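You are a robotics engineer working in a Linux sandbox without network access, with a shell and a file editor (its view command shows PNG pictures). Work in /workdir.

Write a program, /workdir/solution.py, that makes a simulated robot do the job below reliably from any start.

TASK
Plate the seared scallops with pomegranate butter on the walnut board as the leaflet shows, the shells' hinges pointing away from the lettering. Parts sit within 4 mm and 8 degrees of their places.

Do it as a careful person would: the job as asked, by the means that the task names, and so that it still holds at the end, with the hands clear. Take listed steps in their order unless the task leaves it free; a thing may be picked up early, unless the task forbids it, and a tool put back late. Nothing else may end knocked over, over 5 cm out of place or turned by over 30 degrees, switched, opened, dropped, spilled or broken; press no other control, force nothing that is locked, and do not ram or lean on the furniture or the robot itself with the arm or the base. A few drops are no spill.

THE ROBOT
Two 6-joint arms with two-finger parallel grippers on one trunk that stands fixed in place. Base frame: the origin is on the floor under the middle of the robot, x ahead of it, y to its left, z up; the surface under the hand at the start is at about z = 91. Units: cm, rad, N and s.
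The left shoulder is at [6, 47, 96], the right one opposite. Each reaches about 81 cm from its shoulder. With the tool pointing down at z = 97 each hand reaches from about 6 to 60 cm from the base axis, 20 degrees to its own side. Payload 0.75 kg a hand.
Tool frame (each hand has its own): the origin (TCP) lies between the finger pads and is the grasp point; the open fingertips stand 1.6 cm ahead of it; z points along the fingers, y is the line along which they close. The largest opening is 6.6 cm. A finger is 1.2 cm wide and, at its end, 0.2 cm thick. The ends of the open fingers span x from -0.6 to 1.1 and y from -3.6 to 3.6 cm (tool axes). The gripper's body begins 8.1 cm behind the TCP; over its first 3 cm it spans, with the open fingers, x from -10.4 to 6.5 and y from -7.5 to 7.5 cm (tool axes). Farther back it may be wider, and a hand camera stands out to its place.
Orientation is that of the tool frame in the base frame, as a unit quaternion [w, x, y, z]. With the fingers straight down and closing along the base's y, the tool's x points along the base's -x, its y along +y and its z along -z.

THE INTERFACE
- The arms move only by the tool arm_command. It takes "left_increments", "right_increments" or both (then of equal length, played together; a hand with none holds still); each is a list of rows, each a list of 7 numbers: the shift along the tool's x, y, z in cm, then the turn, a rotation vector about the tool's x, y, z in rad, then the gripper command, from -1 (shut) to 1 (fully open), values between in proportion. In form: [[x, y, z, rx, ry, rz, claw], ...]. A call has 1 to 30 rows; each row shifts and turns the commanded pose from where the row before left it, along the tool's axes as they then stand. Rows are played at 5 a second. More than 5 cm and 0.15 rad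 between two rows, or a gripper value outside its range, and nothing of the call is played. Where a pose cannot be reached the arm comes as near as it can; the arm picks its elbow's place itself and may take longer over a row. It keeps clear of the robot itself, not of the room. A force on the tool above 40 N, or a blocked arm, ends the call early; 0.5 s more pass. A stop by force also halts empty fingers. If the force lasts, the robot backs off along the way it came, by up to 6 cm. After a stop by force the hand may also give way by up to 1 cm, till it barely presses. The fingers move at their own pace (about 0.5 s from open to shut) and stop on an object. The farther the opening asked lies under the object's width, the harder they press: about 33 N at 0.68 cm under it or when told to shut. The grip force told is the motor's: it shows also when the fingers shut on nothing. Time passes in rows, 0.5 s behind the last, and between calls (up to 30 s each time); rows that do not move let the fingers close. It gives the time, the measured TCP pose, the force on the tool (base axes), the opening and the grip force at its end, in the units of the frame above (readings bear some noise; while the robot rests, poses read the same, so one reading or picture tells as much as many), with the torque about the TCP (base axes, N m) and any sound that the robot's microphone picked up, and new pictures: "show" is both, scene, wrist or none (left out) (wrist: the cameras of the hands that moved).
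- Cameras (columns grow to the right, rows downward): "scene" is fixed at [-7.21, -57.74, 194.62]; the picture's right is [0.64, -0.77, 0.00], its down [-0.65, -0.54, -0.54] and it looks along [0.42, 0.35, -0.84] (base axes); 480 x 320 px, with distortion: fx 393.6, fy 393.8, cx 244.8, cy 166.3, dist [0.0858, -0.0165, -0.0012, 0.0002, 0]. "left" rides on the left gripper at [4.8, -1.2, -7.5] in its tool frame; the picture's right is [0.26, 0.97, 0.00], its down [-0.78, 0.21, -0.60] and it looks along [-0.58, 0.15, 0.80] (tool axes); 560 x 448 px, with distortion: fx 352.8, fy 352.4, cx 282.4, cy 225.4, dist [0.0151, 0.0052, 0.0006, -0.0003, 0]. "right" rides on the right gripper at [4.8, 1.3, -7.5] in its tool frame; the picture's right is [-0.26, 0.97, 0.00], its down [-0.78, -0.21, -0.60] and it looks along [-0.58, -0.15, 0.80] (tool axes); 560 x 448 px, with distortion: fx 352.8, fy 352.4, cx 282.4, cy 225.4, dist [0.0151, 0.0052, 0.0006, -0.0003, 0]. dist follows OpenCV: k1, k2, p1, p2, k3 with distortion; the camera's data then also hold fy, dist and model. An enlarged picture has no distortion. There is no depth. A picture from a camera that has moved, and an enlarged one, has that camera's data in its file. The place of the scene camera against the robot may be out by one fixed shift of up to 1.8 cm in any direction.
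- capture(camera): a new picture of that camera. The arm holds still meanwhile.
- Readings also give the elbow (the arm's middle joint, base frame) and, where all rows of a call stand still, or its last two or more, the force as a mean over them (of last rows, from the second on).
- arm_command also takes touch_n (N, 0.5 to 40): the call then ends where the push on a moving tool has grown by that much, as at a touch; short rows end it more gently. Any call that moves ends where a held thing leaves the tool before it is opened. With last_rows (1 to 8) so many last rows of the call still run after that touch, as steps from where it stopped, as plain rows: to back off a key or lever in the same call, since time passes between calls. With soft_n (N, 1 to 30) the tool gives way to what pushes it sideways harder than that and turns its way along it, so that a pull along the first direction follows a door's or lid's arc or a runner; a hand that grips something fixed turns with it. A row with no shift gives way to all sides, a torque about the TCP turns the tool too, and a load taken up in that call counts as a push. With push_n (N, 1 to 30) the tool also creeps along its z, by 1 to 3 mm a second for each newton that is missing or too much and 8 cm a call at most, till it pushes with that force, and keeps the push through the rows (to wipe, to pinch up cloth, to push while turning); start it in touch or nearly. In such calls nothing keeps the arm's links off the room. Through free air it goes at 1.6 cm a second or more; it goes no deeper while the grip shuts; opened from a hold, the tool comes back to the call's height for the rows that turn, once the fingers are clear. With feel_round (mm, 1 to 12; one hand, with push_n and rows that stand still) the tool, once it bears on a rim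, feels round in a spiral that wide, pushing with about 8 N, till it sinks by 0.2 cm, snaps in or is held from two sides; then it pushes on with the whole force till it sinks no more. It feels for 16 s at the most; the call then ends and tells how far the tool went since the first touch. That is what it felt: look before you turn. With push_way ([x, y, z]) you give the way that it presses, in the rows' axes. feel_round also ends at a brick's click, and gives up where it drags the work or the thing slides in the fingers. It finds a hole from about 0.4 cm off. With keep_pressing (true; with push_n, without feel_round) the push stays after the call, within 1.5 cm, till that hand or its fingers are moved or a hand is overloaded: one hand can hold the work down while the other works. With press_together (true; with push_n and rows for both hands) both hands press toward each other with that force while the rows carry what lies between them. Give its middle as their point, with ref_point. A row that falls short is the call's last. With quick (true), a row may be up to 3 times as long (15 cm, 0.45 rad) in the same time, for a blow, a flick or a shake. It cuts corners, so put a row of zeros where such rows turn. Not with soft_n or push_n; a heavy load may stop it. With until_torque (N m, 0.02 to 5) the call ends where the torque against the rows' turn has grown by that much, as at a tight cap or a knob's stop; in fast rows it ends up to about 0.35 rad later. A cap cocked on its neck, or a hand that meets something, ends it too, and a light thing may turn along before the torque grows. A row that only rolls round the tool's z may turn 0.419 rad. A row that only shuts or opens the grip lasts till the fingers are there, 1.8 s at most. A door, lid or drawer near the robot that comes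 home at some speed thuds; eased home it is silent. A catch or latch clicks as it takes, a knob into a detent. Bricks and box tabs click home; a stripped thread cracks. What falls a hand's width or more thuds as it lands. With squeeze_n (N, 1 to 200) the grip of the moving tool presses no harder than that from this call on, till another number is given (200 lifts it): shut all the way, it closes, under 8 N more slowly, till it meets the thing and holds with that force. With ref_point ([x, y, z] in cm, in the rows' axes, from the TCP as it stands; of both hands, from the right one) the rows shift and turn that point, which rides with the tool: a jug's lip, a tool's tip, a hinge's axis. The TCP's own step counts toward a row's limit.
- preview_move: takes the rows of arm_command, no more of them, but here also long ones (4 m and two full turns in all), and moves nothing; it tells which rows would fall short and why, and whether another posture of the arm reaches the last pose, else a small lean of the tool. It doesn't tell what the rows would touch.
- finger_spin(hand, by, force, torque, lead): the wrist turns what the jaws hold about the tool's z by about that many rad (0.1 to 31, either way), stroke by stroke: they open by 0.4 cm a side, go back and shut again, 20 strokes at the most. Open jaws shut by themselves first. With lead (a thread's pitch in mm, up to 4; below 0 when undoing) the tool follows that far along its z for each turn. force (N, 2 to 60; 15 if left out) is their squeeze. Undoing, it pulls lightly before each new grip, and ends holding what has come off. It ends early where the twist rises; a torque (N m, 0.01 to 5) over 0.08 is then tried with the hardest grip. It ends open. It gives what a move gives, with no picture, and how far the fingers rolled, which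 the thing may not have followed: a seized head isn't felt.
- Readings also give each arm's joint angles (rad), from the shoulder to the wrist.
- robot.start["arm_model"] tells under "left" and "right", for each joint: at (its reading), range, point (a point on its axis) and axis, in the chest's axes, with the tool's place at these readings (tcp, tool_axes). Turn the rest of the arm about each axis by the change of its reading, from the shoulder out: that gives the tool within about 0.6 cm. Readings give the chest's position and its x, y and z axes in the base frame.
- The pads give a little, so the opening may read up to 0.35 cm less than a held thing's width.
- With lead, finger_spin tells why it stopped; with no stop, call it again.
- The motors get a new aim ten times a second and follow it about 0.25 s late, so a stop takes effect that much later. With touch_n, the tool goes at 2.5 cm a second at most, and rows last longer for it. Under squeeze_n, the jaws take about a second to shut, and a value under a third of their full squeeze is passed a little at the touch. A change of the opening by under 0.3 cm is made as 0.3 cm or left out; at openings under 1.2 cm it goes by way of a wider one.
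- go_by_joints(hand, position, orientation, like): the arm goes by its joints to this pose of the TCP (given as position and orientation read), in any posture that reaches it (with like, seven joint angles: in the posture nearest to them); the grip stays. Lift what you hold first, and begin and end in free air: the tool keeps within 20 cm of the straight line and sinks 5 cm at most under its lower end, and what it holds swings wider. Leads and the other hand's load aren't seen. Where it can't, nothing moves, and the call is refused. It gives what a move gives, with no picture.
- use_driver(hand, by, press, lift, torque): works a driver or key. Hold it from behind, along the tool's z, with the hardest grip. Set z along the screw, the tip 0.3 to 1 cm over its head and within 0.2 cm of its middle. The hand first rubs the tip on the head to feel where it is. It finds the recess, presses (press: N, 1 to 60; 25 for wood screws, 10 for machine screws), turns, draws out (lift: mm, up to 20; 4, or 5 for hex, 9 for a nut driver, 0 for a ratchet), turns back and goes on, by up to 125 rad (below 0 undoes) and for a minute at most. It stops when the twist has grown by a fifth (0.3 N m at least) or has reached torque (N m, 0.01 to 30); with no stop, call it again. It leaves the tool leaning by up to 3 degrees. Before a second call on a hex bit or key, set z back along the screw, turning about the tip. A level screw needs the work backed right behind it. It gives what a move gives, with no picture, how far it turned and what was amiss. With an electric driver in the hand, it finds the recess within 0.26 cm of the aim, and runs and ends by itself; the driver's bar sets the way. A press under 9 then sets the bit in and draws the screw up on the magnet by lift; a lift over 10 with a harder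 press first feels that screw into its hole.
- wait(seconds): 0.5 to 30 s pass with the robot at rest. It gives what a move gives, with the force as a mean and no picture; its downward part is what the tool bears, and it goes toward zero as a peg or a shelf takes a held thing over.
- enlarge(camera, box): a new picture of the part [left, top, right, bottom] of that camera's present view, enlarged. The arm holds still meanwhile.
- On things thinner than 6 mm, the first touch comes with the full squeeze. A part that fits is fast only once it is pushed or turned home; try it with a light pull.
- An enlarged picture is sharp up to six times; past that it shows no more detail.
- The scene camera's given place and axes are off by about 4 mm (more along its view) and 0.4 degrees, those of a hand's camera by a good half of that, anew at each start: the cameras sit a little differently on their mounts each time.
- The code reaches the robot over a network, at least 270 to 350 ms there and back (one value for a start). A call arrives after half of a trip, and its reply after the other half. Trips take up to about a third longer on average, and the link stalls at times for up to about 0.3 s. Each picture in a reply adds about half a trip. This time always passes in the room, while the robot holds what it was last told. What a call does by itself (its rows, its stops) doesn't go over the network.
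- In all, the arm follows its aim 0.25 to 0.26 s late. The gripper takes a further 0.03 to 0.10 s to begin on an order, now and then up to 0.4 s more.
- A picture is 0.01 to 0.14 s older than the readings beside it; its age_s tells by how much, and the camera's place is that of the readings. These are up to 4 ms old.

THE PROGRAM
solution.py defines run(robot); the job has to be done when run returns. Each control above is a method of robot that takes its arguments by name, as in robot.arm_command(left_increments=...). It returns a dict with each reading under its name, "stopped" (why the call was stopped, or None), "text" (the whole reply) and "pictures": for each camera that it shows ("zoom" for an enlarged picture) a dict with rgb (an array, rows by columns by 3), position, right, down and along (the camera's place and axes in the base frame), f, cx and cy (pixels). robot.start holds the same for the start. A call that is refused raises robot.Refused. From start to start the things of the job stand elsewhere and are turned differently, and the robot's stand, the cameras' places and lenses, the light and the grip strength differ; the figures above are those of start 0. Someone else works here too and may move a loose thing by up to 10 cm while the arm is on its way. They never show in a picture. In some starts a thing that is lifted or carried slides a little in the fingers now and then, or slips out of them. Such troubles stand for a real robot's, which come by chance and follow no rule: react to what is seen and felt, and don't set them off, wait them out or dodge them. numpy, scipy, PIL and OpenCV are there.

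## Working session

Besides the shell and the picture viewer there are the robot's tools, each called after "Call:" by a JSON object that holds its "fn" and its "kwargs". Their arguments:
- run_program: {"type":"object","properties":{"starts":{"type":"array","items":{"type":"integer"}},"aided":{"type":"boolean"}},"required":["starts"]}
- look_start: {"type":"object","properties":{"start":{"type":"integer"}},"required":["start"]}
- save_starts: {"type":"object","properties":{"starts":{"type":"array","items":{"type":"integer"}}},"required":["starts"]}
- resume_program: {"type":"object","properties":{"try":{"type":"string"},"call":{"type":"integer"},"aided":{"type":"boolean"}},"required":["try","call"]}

Start 0 reads:
clock: 0.0
left_position: [28.16, 6.31, 112.32]
left_orientation: [-0.005, 0.003, 1.0, 0.007]
left_wrist_force: [0.0, 0.4, 0.3]
left_moment: [0.0, -0.04, -0.02]
left_width: 6.59
left_grasp_force: 0.2
left_joint angles: [1.072, 0.496, 0.0, 0.637, 0.003, 2.026, 1.066]
left_elbow: [15.41, 29.92, 119.59]
right_position: [28.48, -21.05, 115.93]
right_orientation: [-0.004, 0.0, 1.0, -0.004]
right_wrist_force: [-0.2, -0.1, -0.3]
right_moment: [0.04, -0.02, 0.02]
right_width: 6.59
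right_grasp_force: 0.1
right_joint angles: [0.857, 0.01, 0.0, 1.22, 0.002, 1.922, 0.855]
right_elbow: [10.1, -42.29, 125.91]
chest position: [0.01, -0.01, 96.0]
chest axes: [[1.0, -0.0002, 0.0], [0.0002, 1.0, 0.0], [0.0, 0.0, 1.0]]
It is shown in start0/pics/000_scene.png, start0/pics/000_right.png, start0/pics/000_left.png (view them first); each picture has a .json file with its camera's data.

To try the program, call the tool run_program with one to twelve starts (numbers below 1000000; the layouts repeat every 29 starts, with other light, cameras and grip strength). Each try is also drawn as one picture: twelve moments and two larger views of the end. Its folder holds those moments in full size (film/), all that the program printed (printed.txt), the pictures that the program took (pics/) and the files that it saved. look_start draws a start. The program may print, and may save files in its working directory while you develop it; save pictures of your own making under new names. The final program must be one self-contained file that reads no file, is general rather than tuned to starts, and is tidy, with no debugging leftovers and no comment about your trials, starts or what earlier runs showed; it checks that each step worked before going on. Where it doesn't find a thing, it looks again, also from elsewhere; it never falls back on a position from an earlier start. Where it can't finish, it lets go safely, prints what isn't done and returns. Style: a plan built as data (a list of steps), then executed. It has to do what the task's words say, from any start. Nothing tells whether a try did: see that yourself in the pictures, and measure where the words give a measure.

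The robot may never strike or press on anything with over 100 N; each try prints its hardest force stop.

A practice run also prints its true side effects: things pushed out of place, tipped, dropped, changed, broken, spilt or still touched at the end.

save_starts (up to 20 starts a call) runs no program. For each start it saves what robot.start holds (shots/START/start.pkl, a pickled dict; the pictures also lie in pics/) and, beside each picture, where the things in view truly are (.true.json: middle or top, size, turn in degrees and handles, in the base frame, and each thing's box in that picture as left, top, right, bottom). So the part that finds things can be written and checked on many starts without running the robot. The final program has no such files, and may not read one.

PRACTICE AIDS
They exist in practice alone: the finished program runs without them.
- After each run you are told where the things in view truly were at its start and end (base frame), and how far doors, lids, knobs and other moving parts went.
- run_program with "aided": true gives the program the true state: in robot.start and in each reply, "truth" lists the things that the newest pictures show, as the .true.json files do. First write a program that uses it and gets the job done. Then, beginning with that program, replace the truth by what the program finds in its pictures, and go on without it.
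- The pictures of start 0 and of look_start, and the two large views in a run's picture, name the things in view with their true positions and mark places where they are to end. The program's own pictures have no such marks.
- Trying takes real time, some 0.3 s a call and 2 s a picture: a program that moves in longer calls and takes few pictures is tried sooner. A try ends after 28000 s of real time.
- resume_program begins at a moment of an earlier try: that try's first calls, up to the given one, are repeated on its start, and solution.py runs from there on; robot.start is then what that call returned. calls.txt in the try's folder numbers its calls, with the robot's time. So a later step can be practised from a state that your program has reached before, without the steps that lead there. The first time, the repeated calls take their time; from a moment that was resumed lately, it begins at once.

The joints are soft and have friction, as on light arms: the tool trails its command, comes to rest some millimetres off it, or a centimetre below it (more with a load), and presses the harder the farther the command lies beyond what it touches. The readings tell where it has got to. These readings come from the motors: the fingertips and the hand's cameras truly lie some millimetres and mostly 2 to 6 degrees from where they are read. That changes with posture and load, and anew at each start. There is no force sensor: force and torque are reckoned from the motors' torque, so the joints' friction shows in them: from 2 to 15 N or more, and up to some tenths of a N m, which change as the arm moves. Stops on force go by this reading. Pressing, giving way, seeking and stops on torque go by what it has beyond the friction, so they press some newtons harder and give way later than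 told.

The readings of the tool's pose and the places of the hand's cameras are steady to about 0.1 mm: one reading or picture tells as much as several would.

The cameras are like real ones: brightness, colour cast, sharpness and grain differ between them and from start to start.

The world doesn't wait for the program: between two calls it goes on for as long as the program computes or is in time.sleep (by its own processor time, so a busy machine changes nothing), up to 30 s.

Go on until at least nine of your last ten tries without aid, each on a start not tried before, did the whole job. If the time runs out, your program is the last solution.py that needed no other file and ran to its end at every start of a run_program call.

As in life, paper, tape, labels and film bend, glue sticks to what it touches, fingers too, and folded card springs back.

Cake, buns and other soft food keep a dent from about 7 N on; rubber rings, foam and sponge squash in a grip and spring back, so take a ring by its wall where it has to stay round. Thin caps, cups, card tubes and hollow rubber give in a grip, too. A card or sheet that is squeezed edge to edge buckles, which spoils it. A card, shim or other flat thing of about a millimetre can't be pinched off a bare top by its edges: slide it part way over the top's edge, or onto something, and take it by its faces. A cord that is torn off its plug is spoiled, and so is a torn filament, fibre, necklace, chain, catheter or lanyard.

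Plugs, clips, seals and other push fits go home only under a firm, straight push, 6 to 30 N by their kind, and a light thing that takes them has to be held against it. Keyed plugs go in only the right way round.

```bash
cd /workdir; ls -laR . | head -50; cat start0/pics/*.json; nproc; free -g; python3 -c "import cv2, numpy, scipy; print(cv2.__version__, numpy.__version__, scipy.__version__)"
```

```text
.:
total 16
drwxr-xr-x  4 agent agent 4096 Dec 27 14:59 .
drwxr-xr-x 22 root  root  4096 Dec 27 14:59 ..
drwxr-xr-x  2 agent agent 4096 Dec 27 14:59 pics
drwxr-xr-x  3 agent agent 4096 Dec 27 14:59 start0

./pics:
total 8
drwxr-xr-x 2 agent agent 4096 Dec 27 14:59 .
drwxr-xr-x 4 agent agent 4096 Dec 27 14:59 ..

./start0:
total 12
drwxr-xr-x 3 agent agent 4096 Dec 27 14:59 .
drwxr-xr-x 4 agent agent 4096 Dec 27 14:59 ..
drwxr-xr-x 2 agent agent 4096 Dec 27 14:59 pics

./start0/pics:
total 972
drwxr-xr-x 2 agent agent   4096 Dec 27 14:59 .
drwxr-xr-x 3 agent agent   4096 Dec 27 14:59 ..
-rw-r--r-- 1 agent agent    273 Jan  1  1970 000_left.json
-rw-r--r-- 1 agent agent 346555 Jan  1  1970 000_left.png
-rw-r--r-- 1 agent agent    274 Jan  1  1970 000_right.json
-rw-r--r-- 1 agent agent 356233 Jan  1  1970 000_right.png
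-rw-r--r-- 1 agent agent    273 Jan  1  1970 000_scene.json
-rw-r--r-- 1 agent agent 266465 Jan  1  1970 000_scene.png
{"position": [23.45, 5.06, 119.81], "right": [-0.2509, 0.9679, 0.0158], "down": [0.7833, 0.1934, 0.5908], "along": [0.5688, 0.1606, -0.8067], "f": 352.8, "cx": 282.4, "cy": 225.4, "fy": 352.4, "dist": [0.0151, 0.0052, 0.0006, -0.0003, 0], "model": "radial", "age_s": 0.083}{"position": [23.82, -19.7, 123.45], "right": [0.2548, 0.9669, -0.0107], "down": [0.7811, -0.1993, 0.5917], "along": [0.57, -0.1591, -0.8061], "f": 352.8, "cx": 282.4, "cy": 225.4, "fy": 352.4, "dist": [0.0151, 0.0052, 0.0006, -0.0003, 0], "model": "radial", "age_s": 0.088}{"position": [-7.21, -57.74, 194.62], "right": [0.6383, -0.7698, 0.0], "down": [-0.6464, -0.536, -0.543], "along": [0.418, 0.3466, -0.8397], "f": 393.6, "cx": 244.8, "cy": 166.3, "fy": 393.8, "dist": [0.0858, -0.0165, -0.0012, 0.0002, 0], "model": "radial", "age_s": 0.092}2
               total        used        free      shared  buff/cache   available
Mem:               3           0           3           0           0           3
Swap:              0           0           0
4.12.0 2.3.5 1.16.1
```

View /workdir/start0/pics/000_scene.png

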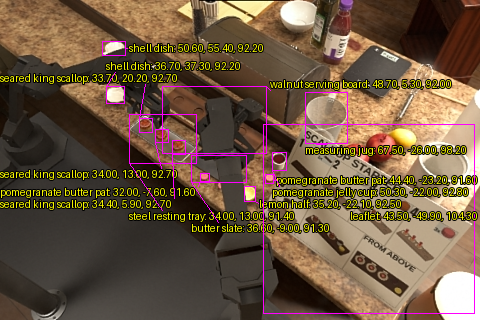

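View /workdir/start0/pics/000_right.png

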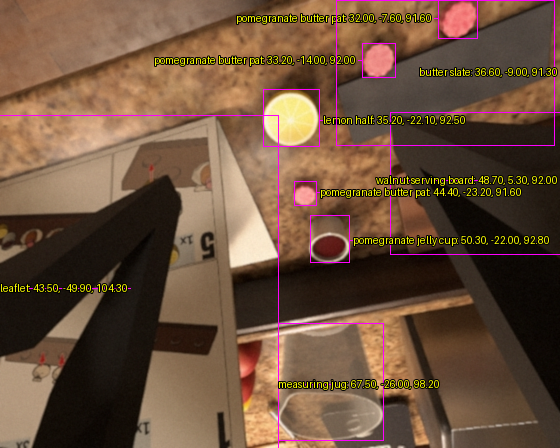

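View /workdir/start0/pics/000_left.png

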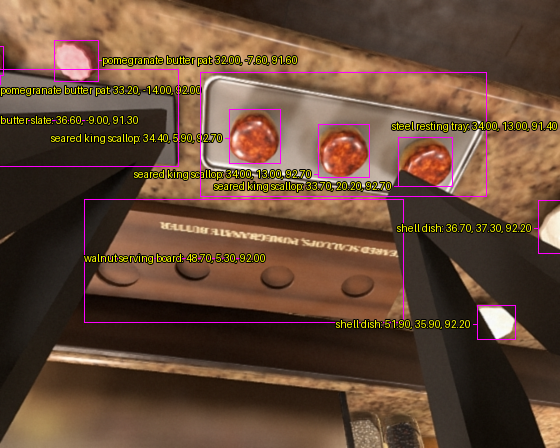

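Call:
{"fn": "save_starts", "kwargs": {"starts": [0,1,2,3,4,5,6,7,8,9,10,11,12,13,14,15,16,17,18,19]}}

```text
shots/0: start.pkl, pics/000_scene.true.json, pics/000_right.true.json, pics/000_left.true.json
shots/1: start.pkl, pics/000_scene.true.json, pics/000_right.true.json, pics/000_left.true.json
shots/2: start.pkl, pics/000_scene.true.json, pics/000_right.true.json, pics/000_left.true.json
shots/3: start.pkl, pics/000_scene.true.json, pics/000_right.true.json, pics/000_left.true.json
shots/4: start.pkl, pics/000_scene.true.json, pics/000_right.true.json, pics/000_left.true.json
shots/5: start.pkl, pics/000_scene.true.json, pics/000_right.true.json, pics/000_left.true.json
shots/6: start.pkl, pics/000_scene.true.json, pics/000_right.true.json, pics/000_left.true.json
shots/7: start.pkl, pics/000_scene.true.json, pics/000_right.true.json, pics/000_left.true.json
shots/8: start.pkl, pics/000_scene.true.json, pics/000_right.true.json, pics/000_left.true.json
shots/9: start.pkl, pics/000_scene.true.json, pics/000_right.true.json, pics/000_left.true.json
shots/10: start.pkl, pics/000_scene.true.json, pics/000_right.true.json, pics/000_left.true.json
shots/11: start.pkl, pics/000_scene.true.json, pics/000_right.true.json, pics/000_left.true.json
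shots/12: start.pkl, pics/000_scene.true.json, pics/000_right.true.json, pics/000_left.true.json
shots/13: start.pkl, pics/000_scene.true.json, pics/000_right.true.json, pics/000_left.true.json
shots/14: start.pkl, pics/000_scene.true.json, pics/000_right.true.json, pics/000_left.true.json
shots/15: start.pkl, pics/000_scene.true.json, pics/000_right.true.json, pics/000_left.true.json
shots/16: start.pkl, pics/000_scene.true.json, pics/000_right.true.json, pics/000_left.true.json
shots/17: start.pkl, pics/000_scene.true.json, pics/000_right.true.json, pics/000_left.true.json
shots/18: start.pkl, pics/000_scene.true.json, pics/000_right.true.json, pics/000_left.true.json
shots/19: start.pkl, pics/000_scene.true.json, pics/000_right.true.json, pics/000_left.true.json
```

Call:
{"fn": "look_start", "kwargs": {"start": 1}}

```text
clock: 0.0
left_position: [27.51, 8.86, 112.38]
left_orientation: [-0.003, 0.003, 1.0, 0.006]
left_wrist_force: [0.7, 0.0, -0.3]
left_moment: [0.02, 0.05, 0.0]
left_width: 6.6
left_grasp_force: 0.1
left_joint angles: [1.058, 0.349, 0.0, 0.876, 0.002, 1.932, 1.052]
left_elbow: [13.81, 33.22, 122.2]
right_position: [27.17, -9.78, 114.37]
right_orientation: [-0.003, -0.003, 1.0, -0.006]
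right_wrist_force: [-0.8, 0.2, -0.1]
right_moment: [-0.04, -0.04, -0.03]
right_width: 6.6
right_grasp_force: 0.1
right_joint angles: [1.052, 0.342, 0.0, 0.813, 0.0, 2.0, 1.047]
right_elbow: [13.7, -33.42, 122.29]
chest position: [0.01, 0.0, 96.0]
chest axes: [[1.0, -0.0002, 0.0], [0.0002, 1.0, 0.0], [0.0, 0.0, 1.0]]
pictures: runs/002_start1/pics/000_scene.png, runs/002_start1/pics/000_right.png, runs/002_start1/pics/000_left.png
```

```bash
cd /workdir; ls -R shots/0 runs; cat shots/0/pics/000_scene.true.json; echo; python3 -c "
import pickle
d=pickle.load(open('shots/0/start.pkl','rb'))
for k,v in d.items():
    if k=='pictures':
        for c,p in v.items():
            print(c,{a:(b if a!='rgb' else b.shape) for a,b in p.items()})
    else: print(k,repr(v))
"
```

```text
runs:
002_start1

runs/002_start1:
pics

runs/002_start1/pics:
000_left.json
000_left.png
000_right.json
000_right.png
000_scene.json
000_scene.png

shots/0:
pics
start.pkl

shots/0/pics:
000_left.json
000_left.png
000_left.true.json
000_right.json
000_right.png
000_right.true.json
000_scene.json
000_scene.png
000_scene.true.json
{"time_s": 0.0, "things": [{"name": "walnut serving board", "centre": [48.7, 5.3, 92.0], "size": [38.0, 11.5, 2.0], "yaw": -87.0, "tilt": 0, "foot_top_z": [91.0, 93.0], "box": [162, 86, 266, 153]}, {"name": "shell dish", "centre": [51.9, 35.9, 92.2], "size": [7.3, 7.9, 2.4], "yaw": -80.0, "tilt": 0, "foot_top_z": [91.0, 93.4]}, {"name": "seared king scallop", "centre": [33.7, 20.2, 92.7], "size": [3.9, 3.8, 2.6], "yaw": -87.0, "tilt": 0, "foot_top_z": [91.4, 94.0], "box": [139, 118, 152, 132]}, {"name": "pomegranate butter pat", "centre": [33.2, -14.0, 92.0], "size": [2.4, 2.4, 1.2], "yaw": -77.0, "tilt": 22, "foot_top_z": [90.9, 93.1]}, {"name": "shell dish", "centre": [36.7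, 37.3, 92.2], "size": [7.3, 7.9, 2.4], "yaw": -83.0, "tilt": 0, "foot_top_z": [91.0, 93.4], "box": [106, 86, 124, 103]}, {"name": "seared king scallop", "centre": [34.0, 13.0, 92.7], "size": [3.9, 3.8, 2.6], "yaw": -17.0, "tilt": 0, "foot_top_z": [91.4, 94.0], "box": [155, 129, 168, 142]}, {"name": "pomegranate butter pat", "centre": [32.0, -7.6, 91.6], "size": [2.4, 2.4, 1.2], "yaw": -159.0, "tilt": 0, "foot_top_z": [91.0, 92.2], "box": [200, 173, 209, 181]}, {"name": "shell dish", "centre": [50.6, 55.4, 92.2], "size": [7.3, 7.9, 2.4], "yaw": 99.0, "tilt": 0, "foot_top_z": [91.0, 93.4], "box": [102, 41, 125, 55]}, {"name": "seared king scallop", "centre": [34.4, 5.9, 92.7], "size": [3.9, 3.8, 2.6], "yaw": 53.0, "tilt": 0, "foot_top_z": [91.4, 94.0], "box": [172, 140, 185, 154]}, {"name": "pomegranate butter pat", "centre": [44.4, -23.2, 91.6], "size": [2.4, 2.4, 1.2], "yaw": -120.0, "tilt": 0, "foot_top_z": [91.0, 92.2], "box": [265, 174, 273, 183]}, {"name": "pomegranate jelly cup", "centre": [50.3, -22.0, 92.8], "size": [4.4, 4.4, 3.7], "yaw": -106.0, "tilt": 0, "foot_top_z": [91.0, 94.7], "box": [272, 152, 286, 170]}, {"name": "lemon half", "centre": [35.2, -22.1, 92.5], "size": [4.7, 4.7, 3.0], "yaw": -179.0, "tilt": 0, "foot_top_z": [91.0, 94.0], "box": [244, 186, 255, 201]}, {"name": "steel resting tray", "centre": [34.0, 13.0, 91.4], "size": [23.0, 8.0, 0.9], "yaw": -87.0, "tilt": 0, "foot_top_z": [91.0, 91.9], "box": [129, 114, 196, 163]}, {"name": "butter slate", "centre": [36.6, -9.0, 91.3], "size": [17.0, 6.0, 0.7], "yaw": -85.0, "tilt": 0, "foot_top_z": [91.0, 91.7], "box": [191, 155, 246, 182]}, {"name": "leaflet", "centre": [43.5, -49.9, 104.3], "size": [42.0, 19.3, 26.5], "yaw": -89.0, "tilt": 0, "foot_top_z": [91.0, 117.5], "box": [263, 124, 474, 313]},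 {"name": "measuring jug", "centre": [67.5, -26.0, 98.2], "size": [17.3, 12.0, 14.5], "yaw": 20.0, "tilt": 0, "foot_top_z": [91.0, 105.5], "handles": [[75.0, -23.3, 99.0]], "box": [305, 92, 347, 143]}]}
stopped None
text 'clock: 0.0\nleft_position: [28.16, 6.31, 112.32]\nleft_orientation: [-0.005, 0.003, 1.0, 0.007]\nleft_wrist_force: [0.0, 0.4, 0.3]\nleft_moment: [0.0, -0.04, -0.02]\nleft_width: 6.59\nleft_grasp_force: 0.2\nleft_joint angles: [1.072, 0.496, 0.0, 0.637, 0.003, 2.026, 1.066]\nleft_elbow: [15.41, 29.92, 119.59]\nright_position: [28.48, -21.05, 115.93]\nright_orientation: [-0.004, 0.0, 1.0, -0.004]\nright_wrist_force: [-0.2, -0.1, -0.3]\nright_moment: [0.04, -0.02, 0.02]\nright_width: 6.59\nright_grasp_force: 0.1\nright_joint angles: [0.857, 0.01, 0.0, 1.22, 0.002, 1.922, 0.855]\nright_elbow: [10.1, -42.29, 125.91]\nchest position: [0.01, -0.01, 96.0]\nchest axes: [[1.0, -0.0002, 0.0], [0.0002, 1.0, 0.0], [0.0, 0.0, 1.0]]'
clock 0.0
left_position [28.16, 6.31, 112.32]
left_orientation [-0.005, 0.003, 1.0, 0.007]
left_wrist_force [0.0, 0.4, 0.3]
left_moment [0.0, -0.04, -0.02]
left_width 6.59
left_grasp_force 0.2
left_joint angles [1.072, 0.496, 0.0, 0.637, 0.003, 2.026, 1.066]
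left_elbow [15.41, 29.92, 119.59]
right_position [28.48, -21.05, 115.93]
right_orientation [-0.004, 0.0, 1.0, -0.004]
right_wrist_force [-0.2, -0.1, -0.3]
right_moment [0.04, -0.02, 0.02]
right_width 6.59
right_grasp_force 0.1
right_joint angles [0.857, 0.01, 0.0, 1.22, 0.002, 1.922, 0.855]
right_elbow [10.1, -42.29, 125.91]
chest position [0.01, -0.01, 96.0]
chest axes [[1.0, -0.0002, 0.0], [0.0002, 1.0, 0.0], [0.0, 0.0, 1.0]]
scene {'position': array([ -7.21, -57.74, 194.62]), 'right': array([ 0.6383, -0.7698,  0.    ]), 'down': array([-0.6464, -0.536 , -0.543 ]), 'along': array([ 0.418 ,  0.3466, -0.8397]), 'f': 393.6, 'cx': 244.8, 'cy': 166.3, 'fy': 393.8, 'dist': array([ 0.0858, -0.0165, -0.0012,  0.0002,  0.    ]), 'model': 'radial', 'age_s': 0.092, 'rgb': (320, 480, 3)}
right {'position': array([ 23.82, -19.7 , 123.45]), 'right': array([ 0.2548,  0.9669, -0.0107]), 'down': array([ 0.7811, -0.1993,  0.5917]), 'along': array([ 0.57  , -0.1591, -0.8061]), 'f': 352.8, 'cx': 282.4, 'cy': 225.4, 'fy': 352.4, 'dist': array([ 0.0151,  0.0052,  0.0006, -0.0003,  0.    ]), 'model': 'radial', 'age_s': 0.088, 'rgb': (448, 560, 3)}
left {'position': array([ 23.45,   5.06, 119.81]), 'right': array([-0.2509,  0.9679,  0.0158]), 'down': array([0.7833, 0.1934, 0.5908]), 'along': array([ 0.5688,  0.1606, -0.8067]), 'f': 352.8, 'cx': 282.4, 'cy': 225.4, 'fy': 352.4, 'dist': array([ 0.0151,  0.0052,  0.0006, -0.0003,  0.    ]), 'model': 'radial', 'age_s': 0.083, 'rgb': (448, 560, 3)}
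arm_model {'left': {'at': [1.07111, 0.49567, 0.0, 0.63687, 0.00349, 2.02615, 1.06605], 'range': [[-3.05433, 3.05433], [-1.81514, 1.22173], [0.0, 0.0], [0.03491, 3.10669], [-3.05433, 3.05433], [-1.8326, 2.19911], [-3.05433, 3.05433]], 'point': [[6.0, 47.0, -4.81], [6.0, 47.0, 0.0], [6.0, 47.0, 0.0], [15.35, 29.88, 23.56], [24.03, 13.98, 32.05], [28.37, 6.04, 36.29], [28.25, 6.18, 25.82]], 'axis': [[0.0, 0.0, -1.0], [0.8777, 0.4792, 0.0], [0.0, 0.0, 0.0], [0.8777, 0.4792, 0.0], [-0.4339, 0.7948, -0.4243], [0.8784, 0.4779, -0.0031], [0.0109, -0.0135, 0.9998]], 'slides': [False, False, False, False, False, False, False], 'tcp': [28.16, 6.31, 16.32], 'tool_axes': [[-0.9999, 0.0057, 0.0102], [0.0058, 0.9999, 0.0135], [-0.0101, 0.0135, -0.9999]]}, 'right': {'at': [0.85696, 0.011, 0.0, 1.22086, 0.00087, 1.92231, 0.85591], 'range': [[-3.05433, 3.05433], [-1.81514, 1.22173], [0.0, 0.0], [0.03491, 3.10669], [-3.05433, 3.05433], [-1.8326, 2.19911], [-3.05433, 3.05433]], 'point': [[6.0, -47.0, -4.8], [6.0, -47.0, 0.0], [6.0, -47.0, 0.0], [10.12, -42.25, 29.93], [22.47, -27.99, 36.58], [28.64, -20.87, 39.91], [28.55, -20.96, 29.43]], 'axis': [[0.0, 0.0, 1.0], [-0.7558, 0.6548, 0.0], [0.0, 0.0, 0.0], [-0.7558, 0.6548, 0.0], [0.6175, 0.7128, 0.3325], [-0.756, 0.6546, 0.0009], [-0.0089, -0.009, -0.9999]], 'slides': [False, False, False, False, False, False, False], 'tcp': [28.47, -21.04, 19.93], 'tool_axes': [[-1.0, -0.0004, 0.0081], [-0.0005, 1.0, -0.009], [-0.0081, -0.009, -0.9999]]}}
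```

View /workdir/runs/002_start1/pics/000_scene.png

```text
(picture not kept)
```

```bash
cd /workdir; mkdir -p view; cat > mont.py <<'EOF'
import pickle, numpy as np, cv2, sys
def load(s): return pickle.load(open(f'shots/{s}/start.pkl','rb'))
if __name__=='__main__':
    cam=sys.argv[1]; ss=[int(a) for a in sys.argv[3:]]
    ims=[]
    for s in ss:
        im=load(s)['pictures'][cam]['rgb'][:,:,::-1].copy()
        print(s, im.shape, load(s)['pictures'][cam]['position'])
        cv2.putText(im,str(s),(5,20),0,0.7,(0,255,0),2)
        ims.append(im)
    h=max(i.shape[0] for i in ims); w=max(i.shape[1] for i in ims)
    ims=[cv2.copyMakeBorder(i,0,h-i.shape[0],0,w-i.shape[1],0) for i in ims]
    n=3
    while len(ims)%n: ims.append(np.zeros_like(ims[0]))
    cv2.imwrite(sys.argv[2],np.vstack([np.hstack(ims[i:i+n]) for i in range(0,len(ims),n)]))
EOF
python3 mont.py scene view/sc0.png 0 1 2 3 4 5 6 7 8 9 10 11
```

```text
0 (320, 480, 3) [ -7.21 -57.74 194.62]
1 (320, 480, 3) [-38.82  75.37 131.86]
2 (320, 480, 3) [ -50.09 -101.95  157.26]
3 (320, 480, 3) [-38.34  72.11 130.52]
4 (320, 480, 3) [-44.21 -62.78 135.76]
5 (320, 480, 3) [ 92.68 -68.23 185.06]
6 (320, 480, 3) [-29.55  65.79 164.42]
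7 (320, 480, 3) [-53.78 109.79 134.37]
8 (320, 480, 3) [-31.37  88.59 143.52]
9 (320, 480, 3) [ -60.1  -103.07  141.87]
10 (320, 480, 3) [-16.68 -74.32 216.29]
11 (320, 480, 3) [-53.66  98.24 223.73]
```

View /workdir/view/sc0.png

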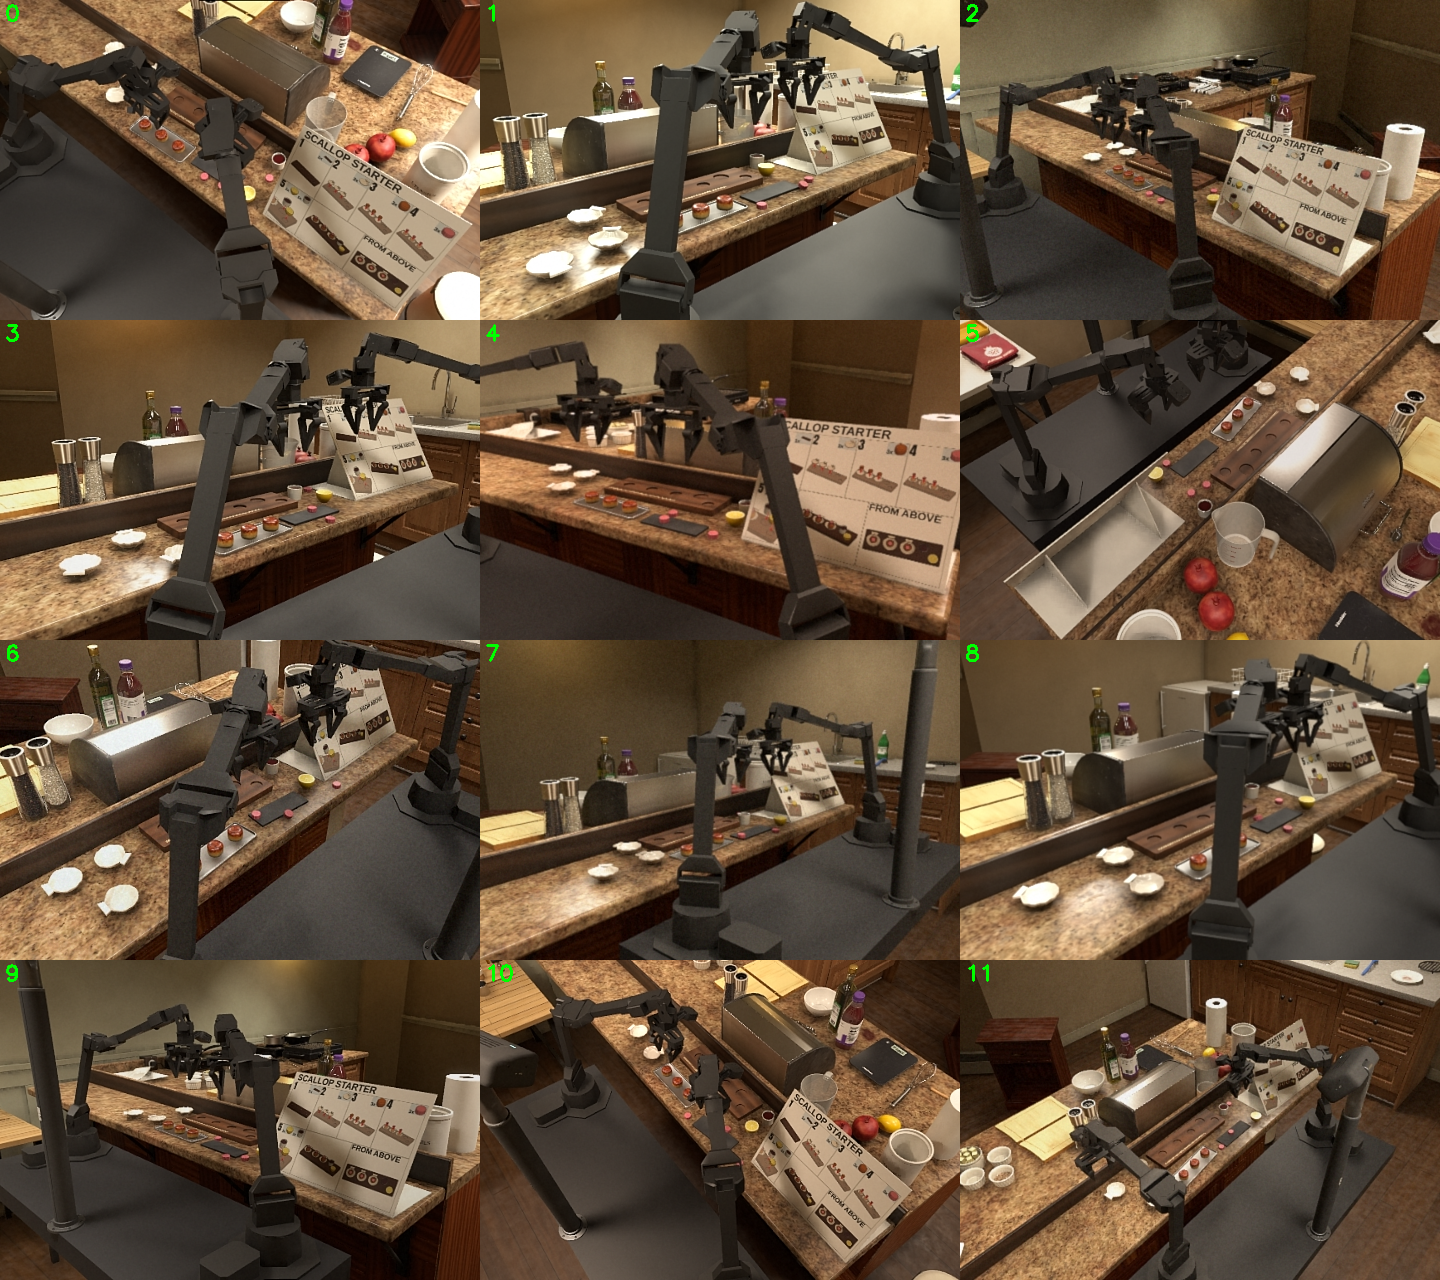

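Call:
{"fn": "save_starts", "kwargs": {"starts": [20,21,22,23,24,25,26,27,28]}}

```text
shots/20: start.pkl, pics/000_scene.true.json, pics/000_right.true.json, pics/000_left.true.json
shots/21: start.pkl, pics/000_scene.true.json, pics/000_right.true.json, pics/000_left.true.json
shots/22: start.pkl, pics/000_scene.true.json, pics/000_right.true.json, pics/000_left.true.json
shots/23: start.pkl, pics/000_scene.true.json, pics/000_right.true.json, pics/000_left.true.json
shots/24: start.pkl, pics/000_scene.true.json, pics/000_right.true.json, pics/000_left.true.json
shots/25: start.pkl, pics/000_scene.true.json, pics/000_right.true.json, pics/000_left.true.json
shots/26: start.pkl, pics/000_scene.true.json, pics/000_right.true.json, pics/000_left.true.json
shots/27: start.pkl, pics/000_scene.true.json, pics/000_right.true.json, pics/000_left.true.json
shots/28: start.pkl, pics/000_scene.true.json, pics/000_right.true.json, pics/000_left.true.json
```

```bash
cd /workdir; cat > truth.py <<'EOF'
import json,sys
def truth(s):
    out=[]
    for c in ['scene','left','right']:
        for t in json.load(open(f'shots/{s}/pics/000_{c}.true.json'))['things']:
            if not any(o['name']==t['name'] and o['centre']==t['centre'] for o in out): out.append(t)
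    return out
if __name__=='__main__':
    import pickle
    for s in range(29):
        d=pickle.load(open(f'shots/{s}/start.pkl','rb'))
        print('==',s,d['left_position'],d['right_position'], d['chest position'], d['arm_model']['left']['point'][1], d['pictures']['scene']['position'])
        T=truth(s)
        names=sorted(set(t['name'] for t in T))
        for n in names:
            if n in('measuring jug',): continue
            print('  ',n[:22].ljust(22),' | '.join(f"{t['centre'][0]:.1f} {t['centre'][1]:.1f} {t['centre'][2]:.1f} y{t['yaw']:.0f}"+(f" T{t['tilt']}" if t['tilt'] else '') for t in T if t['name']==n))
EOF
python3 truth.py | head -130
cat > solution.py <<'EOF'
import numpy as np, cv2
def run(robot):
    r = robot.enlarge(camera="scene", box=[270,100,480,290])
    print({k:(v if k!='rgb' else v.shape) for k,v in r['pictures']['zoom'].items()})
    print(r['text'])
    for b in ([280,115,370,175],[340,115,430,175],[400,125,480,185],[270,160,360,240],[330,180,480,280]):
        r = robot.enlarge(camera="scene", box=b)
        print(r['pictures']['zoom']['rgb'].shape)
EOF
```

```text
== 0 [28.16, 6.31, 112.32] [28.48, -21.05, 115.93] [0.01, -0.01, 96.0] [6.0, 47.0, 0.0] [ -7.21 -57.74 194.62]
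   butter slate           36.6 -9.0 91.3 y-85
   leaflet                43.5 -49.9 104.3 y-89
   lemon half             35.2 -22.1 92.5 y-179
   pomegranate butter pat 33.2 -14.0 92.0 y-77 T22 | 32.0 -7.6 91.6 y-159 | 44.4 -23.2 91.6 y-120
   pomegranate jelly cup  50.3 -22.0 92.8 y-106
   seared king scallop    33.7 20.2 92.7 y-87 | 34.0 13.0 92.7 y-17 | 34.4 5.9 92.7 y53
   shell dish             51.9 35.9 92.2 y-80 | 36.7 37.3 92.2 y-83 | 50.6 55.4 92.2 y99
   steel resting tray     34.0 13.0 91.4 y-87
   walnut serving board   48.7 5.3 92.0 y-87
== 1 [27.51, 8.86, 112.38] [27.17, -9.78, 114.37] [0.01, 0.0, 96.0] [6.0, 47.0, 0.0] [-38.82  75.37 131.86]
   butter slate           30.5 -4.3 91.3 y-90
   leaflet                40.4 -45.0 104.3 y-90
   lemon half             40.8 -13.6 92.5 y-180
   pomegranate butter pat 29.4 -18.4 91.6 y137 | 26.9 -12.6 92.1 y30 T26 | 25.3 4.8 91.6 y-57
   pomegranate jelly cup  48.1 -17.3 92.8 y-93
   seared king scallop    30.5 26.2 92.7 y-90 | 30.5 19.0 92.7 y-20 | 30.5 11.8 92.7 y50
   shell dish             44.5 38.6 92.2 y-157 | 31.9 40.3 92.2 y-128 | 29.5 52.0 92.2 y92
   steel resting tray     30.5 19.0 91.4 y-90
   walnut serving board   42.4 11.0 92.0 y-91
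== 2 [27.05, 10.2, 112.35] [26.85, -10.62, 112.39] [-0.01, -0.01, 95.99] [6.0, 47.0, 0.0] [ -50.09 -101.95  157.26]
   butter slate           40.5 -4.3 91.3 y-90
   leaflet                47.3 -45.4 104.3 y-90
   lemon half             45.0 -18.8 92.5 y97
   pomegranate butter pat 35.4 2.1 91.6 y93 | 52.1 -12.5 91.6 y-124 | 34.7 -4.5 91.6 y-87
   pomegranate jelly cup  53.4 -19.0 92.8 y150
   seared king scallop    39.7 25.3 92.7 y-96 | 38.9 18.2 92.7 y-26 | 38.2 11.0 92.7 y44
   shell dish             53.7 37.6 92.2 y-78 | 40.1 42.8 92.2 y162 | 54.3 47.7 92.2 y96
   steel resting tray     38.9 18.2 91.4 y-96
   walnut serving board   53.4 11.9 92.0 y-87
== 3 [28.31, 5.93, 112.33] [28.74, -20.6, 114.64] [-0.02, 0.02, 96.02] [6.0, 47.0, 0.0] [-38.34  72.11 130.52]
   butter slate           35.5 -9.3 91.3 y-90
   leaflet                45.4 -50.0 104.3 y-90
   lemon half             41.5 -21.6 92.5 y-85
   pomegranate butter pat 36.4 -11.1 92.3 y-165 | 29.2 -10.1 91.6 y161 | 51.8 -25.9 91.6 y92
   pomegranate jelly cup  48.9 -17.1 92.8 y144
   seared king scallop    33.0 20.2 92.7 y-86 | 33.6 13.1 92.7 y-16 | 34.1 5.9 92.7 y54
   shell dish             46.7 36.2 92.2 y-100 | 32.2 31.9 92.2 y15 | 39.9 48.9 92.2 y56
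   steel resting tray     33.6 13.1 91.4 y-86
   walnut serving board   48.0 6.9 92.0 y-90
== 4 [29.08, 20.22, 112.42] [28.04, -6.64, 112.33] [-0.0, -0.0, 96.02] [6.0, 47.0, 0.0] [-44.21 -62.78 135.76]
   butter slate           34.9 -0.1 91.3 y-89
   leaflet                45.0 -39.8 104.3 y-92
   lemon half             42.6 -13.3 92.5 y-94
   pomegranate butter pat 40.0 4.1 91.6 y-166 | 34.2 -12.0 91.6 y-39 | 34.6 2.7 92.3 y-90
   pomegranate jelly cup  49.8 -12.8 92.8 y122
   seared king scallop    36.4 29.8 92.7 y-92 | 36.1 22.6 92.7 y-22 | 35.8 15.4 92.7 y48
   shell dish             50.6 47.4 92.2 y-94 | 37.8 43.8 92.2 y22 | 51.2 60.3 92.2 y-47
   steel resting tray     36.1 22.6 91.4 y-92
   walnut serving board   49.6 13.8 92.0 y-89
== 5 [28.49, 4.9, 112.36] [30.22, -18.37, 112.43] [0.01, -0.01, 95.99] [6.0, 47.0, 0.0] [ 92.68 -68.23 185.06]
   butter slate           35.5 -9.3 91.3 y-90
   leaflet                40.1 -50.0 104.3 y-90
   lemon half             32.2 -23.5 92.5 y171
   pomegranate butter pat 44.4 -20.7 91.6 y174 | 45.8 -15.4 91.6 y-29 | 30.6 -17.3 91.6 y66
   pomegranate jelly cup  51.7 -22.9 92.8 y-30
   seared king scallop    33.4 21.2 92.7 y-83 | 34.3 14.1 92.7 y-13 | 35.3 6.9 92.7 y57
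   shell dish             50.2 33.2 92.2 y-62 | 33.2 31.6 92.2 y87 | 38.3 46.9 92.2 y-124
   steel resting tray     34.3 14.1 91.4 y-83
   walnut serving board   49.1 7.2 92.0 y-88
== 6 [27.11, 10.08, 112.37] [25.66, -13.3, 112.41] [0.0, -0.02, 96.0] [6.0, 47.0, 0.0] [-29.55  65.79 164.42]
   butter slate           30.2 -5.0 91.3 y-95
   leaflet                39.5 -44.8 104.3 y-88
   lemon half             31.7 -18.3 92.5 y-95
   pomegranate butter pat 25.5 -24.8 91.6 y58 | 26.1 -4.2 92.0 y-17 T20 | 31.6 2.4 92.3 y76
   pomegranate jelly cup  44.4 -17.4 92.8 y-144
   seared king scallop    28.7 26.1 92.7 y-85 | 29.3 18.9 92.7 y-15 | 29.9 11.7 92.7 y55
   shell dish             43.6 37.8 92.2 y122 | 31.4 43.4 92.2 y-2 | 44.3 49.2 92.2 y-1
   steel resting tray     29.3 18.9 91.4 y-85
   walnut serving board   43.2 8.5 92.0 y-91
== 7 [26.56, 11.42, 112.4] [26.47, -11.57, 112.37] [-0.0, 0.01, 96.01] [6.0, 47.0, 0.0] [-53.78 109.79 134.37]
   butter slate           30.5 -4.3 91.3 y-90
   leaflet                36.3 -44.8 104.3 y-91
   lemon half             28.6 -18.3 92.5 y-31
   pomegranate butter pat 29.0 3.7 92.3 y-169 | 25.0 -10.1 91.6 y175 | 48.0 -19.6 91.6 y15
   pomegranate jelly cup  40.1 -12.0 92.8 y-90
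   seared king scallop    30.7 26.6 92.7 y-86 | 31.3 19.4 92.7 y-16 | 31.8 12.2 92.7 y54
   shell dish             45.8 36.0 92.2 y-77 | 34.5 37.0 92.2 y-84 | 35.0 51.6 92.2 y-132
   steel resting tray     31.3 19.4 91.4 y-86
   walnut serving board   44.0 10.9 92.0 y-89
== 8 [26.87, 10.57, 112.39] [27.67, -8.21, 112.33] [0.0, 0.0, 96.0] [6.0, 47.0, 0.0] [-31.37  88.59 143.52]
   butter slate           30.5 -4.3 91.3 y-90
   leaflet                38.2 -44.3 104.3 y-93
   lemon half             29.3 -17.4 92.5 y-65
   pomegranate butter pat 34.1 -0.3 92.1 y-15 T26 | 37.4 -15.2 91.6 y-171 | 24.8 -1.0 91.6 y134
   pomegranate jelly cup  46.6 -13.5 92.8 y44
   seared king scallop    28.5 29.0 92.7 y-90 | 28.6 21.8 92.7 y-20 | 28.6 14.6 92.7 y50
   shell dish             43.7 40.2 92.2 y-60 | 30.2 42.9 92.2 y-71 | 42.4 59.4 92.2 y-54
   steel resting tray     28.6 21.8 91.4 y-90
   walnut serving board   43.3 14.3 92.0 y-90
== 9 [27.0, 10.41, 114.63] [27.08, -10.02, 112.38] [0.01, -0.01, 96.01] [6.0, 47.0, 0.0] [ -60.1  -103.07  141.87]
   butter slate           30.5 -4.3 91.3 y-90
   leaflet                37.0 -44.3 104.3 y-92
   lemon half             34.0 -19.0 92.5 y-90
   pomegranate butter pat 35.1 3.7 91.6 y152 | 25.3 -10.9 91.6 y-15 | 28.7 -15.8 91.6 y-87
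   pomegranate jelly cup  41.1 -17.3 92.8 y153
   seared king scallop    30.5 26.2 92.7 y-90 | 30.5 19.0 92.7 y-20 | 30.5 11.8 92.7 y50
   shell dish             46.9 37.6 92.2 y148 | 32.2 36.2 92.2 y-6 | 30.4 49.4 92.2 y61
   steel resting tray     30.5 19.0 91.4 y-90
   walnut serving board   44.3 10.1 92.0 y-91
== 10 [30.15, 18.44, 114.7] [28.04, -6.7, 112.33] [0.02, 0.02, 95.99] [6.0, 47.0, 0.0] [-16.68 -74.32 216.29]
   butter slate           33.3 -2.5 91.3 y-80
   leaflet                45.4 -40.0 104.3 y-90
   lemon half             44.2 -9.2 92.5 y-174
   pomegranate butter pat 32.3 -17.3 91.6 y-67 | 37.3 -4.1 92.0 y-81 T24 | 29.9 9.3 91.6 y133
   pomegranate jelly cup  51.2 -9.4 92.8 y93
   seared king scallop    35.5 31.2 92.7 y-90 | 35.5 24.0 92.7 y-20 | 35.5 16.8 92.7 y50
   shell dish             51.0 56.8 92.2 y-170 | 36.5 42.3 92.2 y-113 | 38.1 56.8 92.2 y18
   steel resting tray     35.5 24.0 91.4 y-90
   walnut serving board   48.9 15.6 92.0 y-91
== 11 [39.7, 46.97, 111.84] [30.5, -17.73, 112.42] [0.01, 0.0, 96.01] [6.0, 47.0, 0.0] [-53.66  98.24 223.73]
   butter slate           30.5 -14.3 91.3 y-90
   leaflet                34.6 -54.4 104.3 y-93
   lemon half             28.5 -27.6 92.5 y59Traceback (most recent call last):
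  File "/workdir/truth.py", line 17, in <module>
    print('  ',n[:22].ljust(22),' | '.join(f"{t['centre'][0]:.1f} {t['centre'][1]:.1f} {t['centre'][2]:.1f} y{t['yaw']:.0f}"+(f" T{t['tilt']}" if t['tilt'] else '') for t in T if t['name']==n))
                                ~~~~~~~~~~^^^^^^^^^^^^^^^^^^^^^^^^^^^^^^^^^^^^^^^^^^^^^^^^^^^^^^^^^^^^^^^^^^^^^^^^^^^^^^^^^^^^^^^^^^^^^^^^^^^^^^^^^^^^^^^^^^^^^^^^^^^^^^^^^^^^^^^^^^^^^^^^^^^^^^
  File "/workdir/truth.py", line 17, in <genexpr>
    print('  ',n[:22].ljust(22),' | '.join(f"{t['centre'][0]:.1f} {t['centre'][1]:.1f} {t['centre'][2]:.1f} y{t['yaw']:.0f}"+(f" T{t['tilt']}" if t['tilt'] else '') for t in T if t['name']==n))
                                                                                                              ~^^^^^^^
KeyError: 'yaw'
```

Call:
{"fn": "run_program", "kwargs": {"starts": [4]}}

```text
start 4: the program ran to its end; ended at 3 s after 6 calls; force stops 0; side effects: none; picture: runs/004_start4/film.png
truly, at the start (base frame, cm): walnut serving board middle [49.6, 13.8, 92.0], turned -89.0 degrees; shell dish middle [50.6, 47.4, 92.2], turned -94.0 degrees; seared king scallop middle [36.4, 29.8, 92.7], turned -92.0 degrees; pomegranate butter pat middle [40.0, 4.1, 91.6], turned -166.0 degrees; shell dish middle [37.8, 43.8, 92.2], turned 22.0 degrees; seared king scallop middle [36.1, 22.6, 92.7], turned -22.0 degrees; pomegranate butter pat middle [34.2, -12.0, 91.6], turned -39.0 degrees; shell dish middle [51.2, 60.3, 92.2], turned -47.0 degrees; seared king scallop middle [35.8, 15.4, 92.7], turned 48.0 degrees; pomegranate butter pat middle [34.6, 2.7, 92.3], turned -90.0 degrees; pomegranate jelly cup middle [49.8, -12.8, 92.8], turned 122.0 degrees; lemon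 half middle [42.6, -13.3, 92.5], turned -94.0 degrees; steel resting tray middle [36.1, 22.6, 91.4], turned -92.0 degrees; butter slate middle [34.9, -0.1, 91.3], turned -89.0 degrees; leaflet middle [45.0, -39.8, 104.3], turned -92.0 degrees; measuring jug middle [67.5, -16.0, 98.2], turned 20.0 degrees
truly, at the end (base frame, cm): walnut serving board middle [49.6, 13.8, 92.0], turned -89.0 degrees; shell dish middle [50.6, 47.4, 92.2], turned -94.0 degrees; seared king scallop middle [36.4, 29.8, 92.7], turned -92.0 degrees; pomegranate butter pat middle [40.0, 4.1, 91.6], turned -166.0 degrees; shell dish middle [37.8, 43.8, 92.2], turned 22.0 degrees; seared king scallop middle [36.1, 22.6, 92.7], turned -22.0 degrees; pomegranate butter pat middle [34.2, -12.0, 91.6], turned -39.0 degrees; shell dish middle [51.2, 60.3, 92.2], turned -47.0 degrees; seared king scallop middle [35.8, 15.4, 92.7], turned 48.0 degrees; pomegranate butter pat middle [34.6, 2.7, 92.3], turned -90.0 degrees; pomegranate jelly cup middle [49.8, -12.8, 92.8], turned 122.0 degrees; lemon half middle [42.6, -13.3, 92.5], turned -94.0 degrees; steel resting tray middle [36.1, 22.6, 91.4], turned -92.0 degrees; butter slate middle [34.9, -0.1, 91.3], turned -89.0 degrees; leaflet middle [45.0, -39.8, 104.3], turned -92.0 degrees; measuring jug middle [67.5, -16.0, 98.2], turned 20.0 degrees
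{'position': array([-44.21, -62.78, 135.76]), 'right': array([ 0.5105, -0.8599,  0.    ]), 'down': array([-0.2765, -0.1642, -0.9469]), 'along': array([ 0.8142,  0.4834, -0.3216]), 'f': 738.6, 'cx': 60.5, 'cy': 111.7, 'age_s': 0.022, 'rgb': (320, 480, 3)}
1.69 times; it has an f, cx and cy of its own
(320, 480, 3)
(320, 480, 3)
(320, 480, 3)
(320, 480, 3)
(320, 480, 3)
```

```bash
cd /workdir; ls runs/004_start4 runs/004_start4/pics; cat runs/004_start4/calls.txt; python3 -c "
import cv2,glob,numpy as np
fs=sorted(glob.glob('runs/004_start4/pics/*zoom*.png'))
print(fs)
ims=[cv2.imread(f) for f in fs]
cv2.imwrite('view/a.png',np.vstack([np.hstack(ims[:3]),np.hstack(ims[3:6])]))
"
```

```text
runs/004_start4:
calls.txt
film
film.png
pics
printed.txt
solution.py

runs/004_start4/pics:
000_left.json
000_left.png
000_right.json
000_right.png
000_scene.json
000_scene.png
001_zoom.json
001_zoom.png
002_zoom.json
002_zoom.png
003_zoom.json
003_zoom.png
004_zoom.json
004_zoom.png
005_zoom.json
005_zoom.png
006_zoom.json
006_zoom.png
1 0.2 s enlarge
2 0.8 s enlarge
3 1.3 s enlarge
4 1.8 s enlarge
5 2.4 s enlarge
6 2.9 s enlarge
['runs/004_start4/pics/001_zoom.png', 'runs/004_start4/pics/002_zoom.png', 'runs/004_start4/pics/003_zoom.png', 'runs/004_start4/pics/004_zoom.png', 'runs/004_start4/pics/005_zoom.png', 'runs/004_start4/pics/006_zoom.png']
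```

View /workdir/view/a.png

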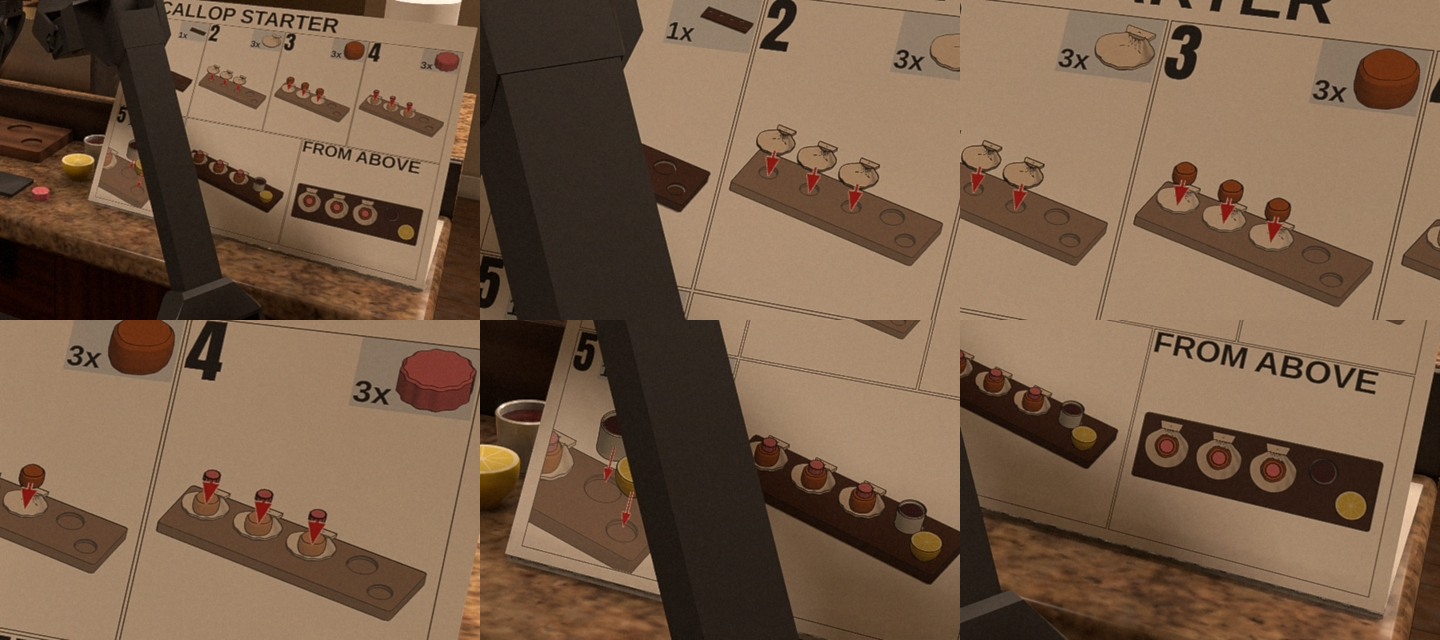

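View /workdir/runs/004_start4/film.png

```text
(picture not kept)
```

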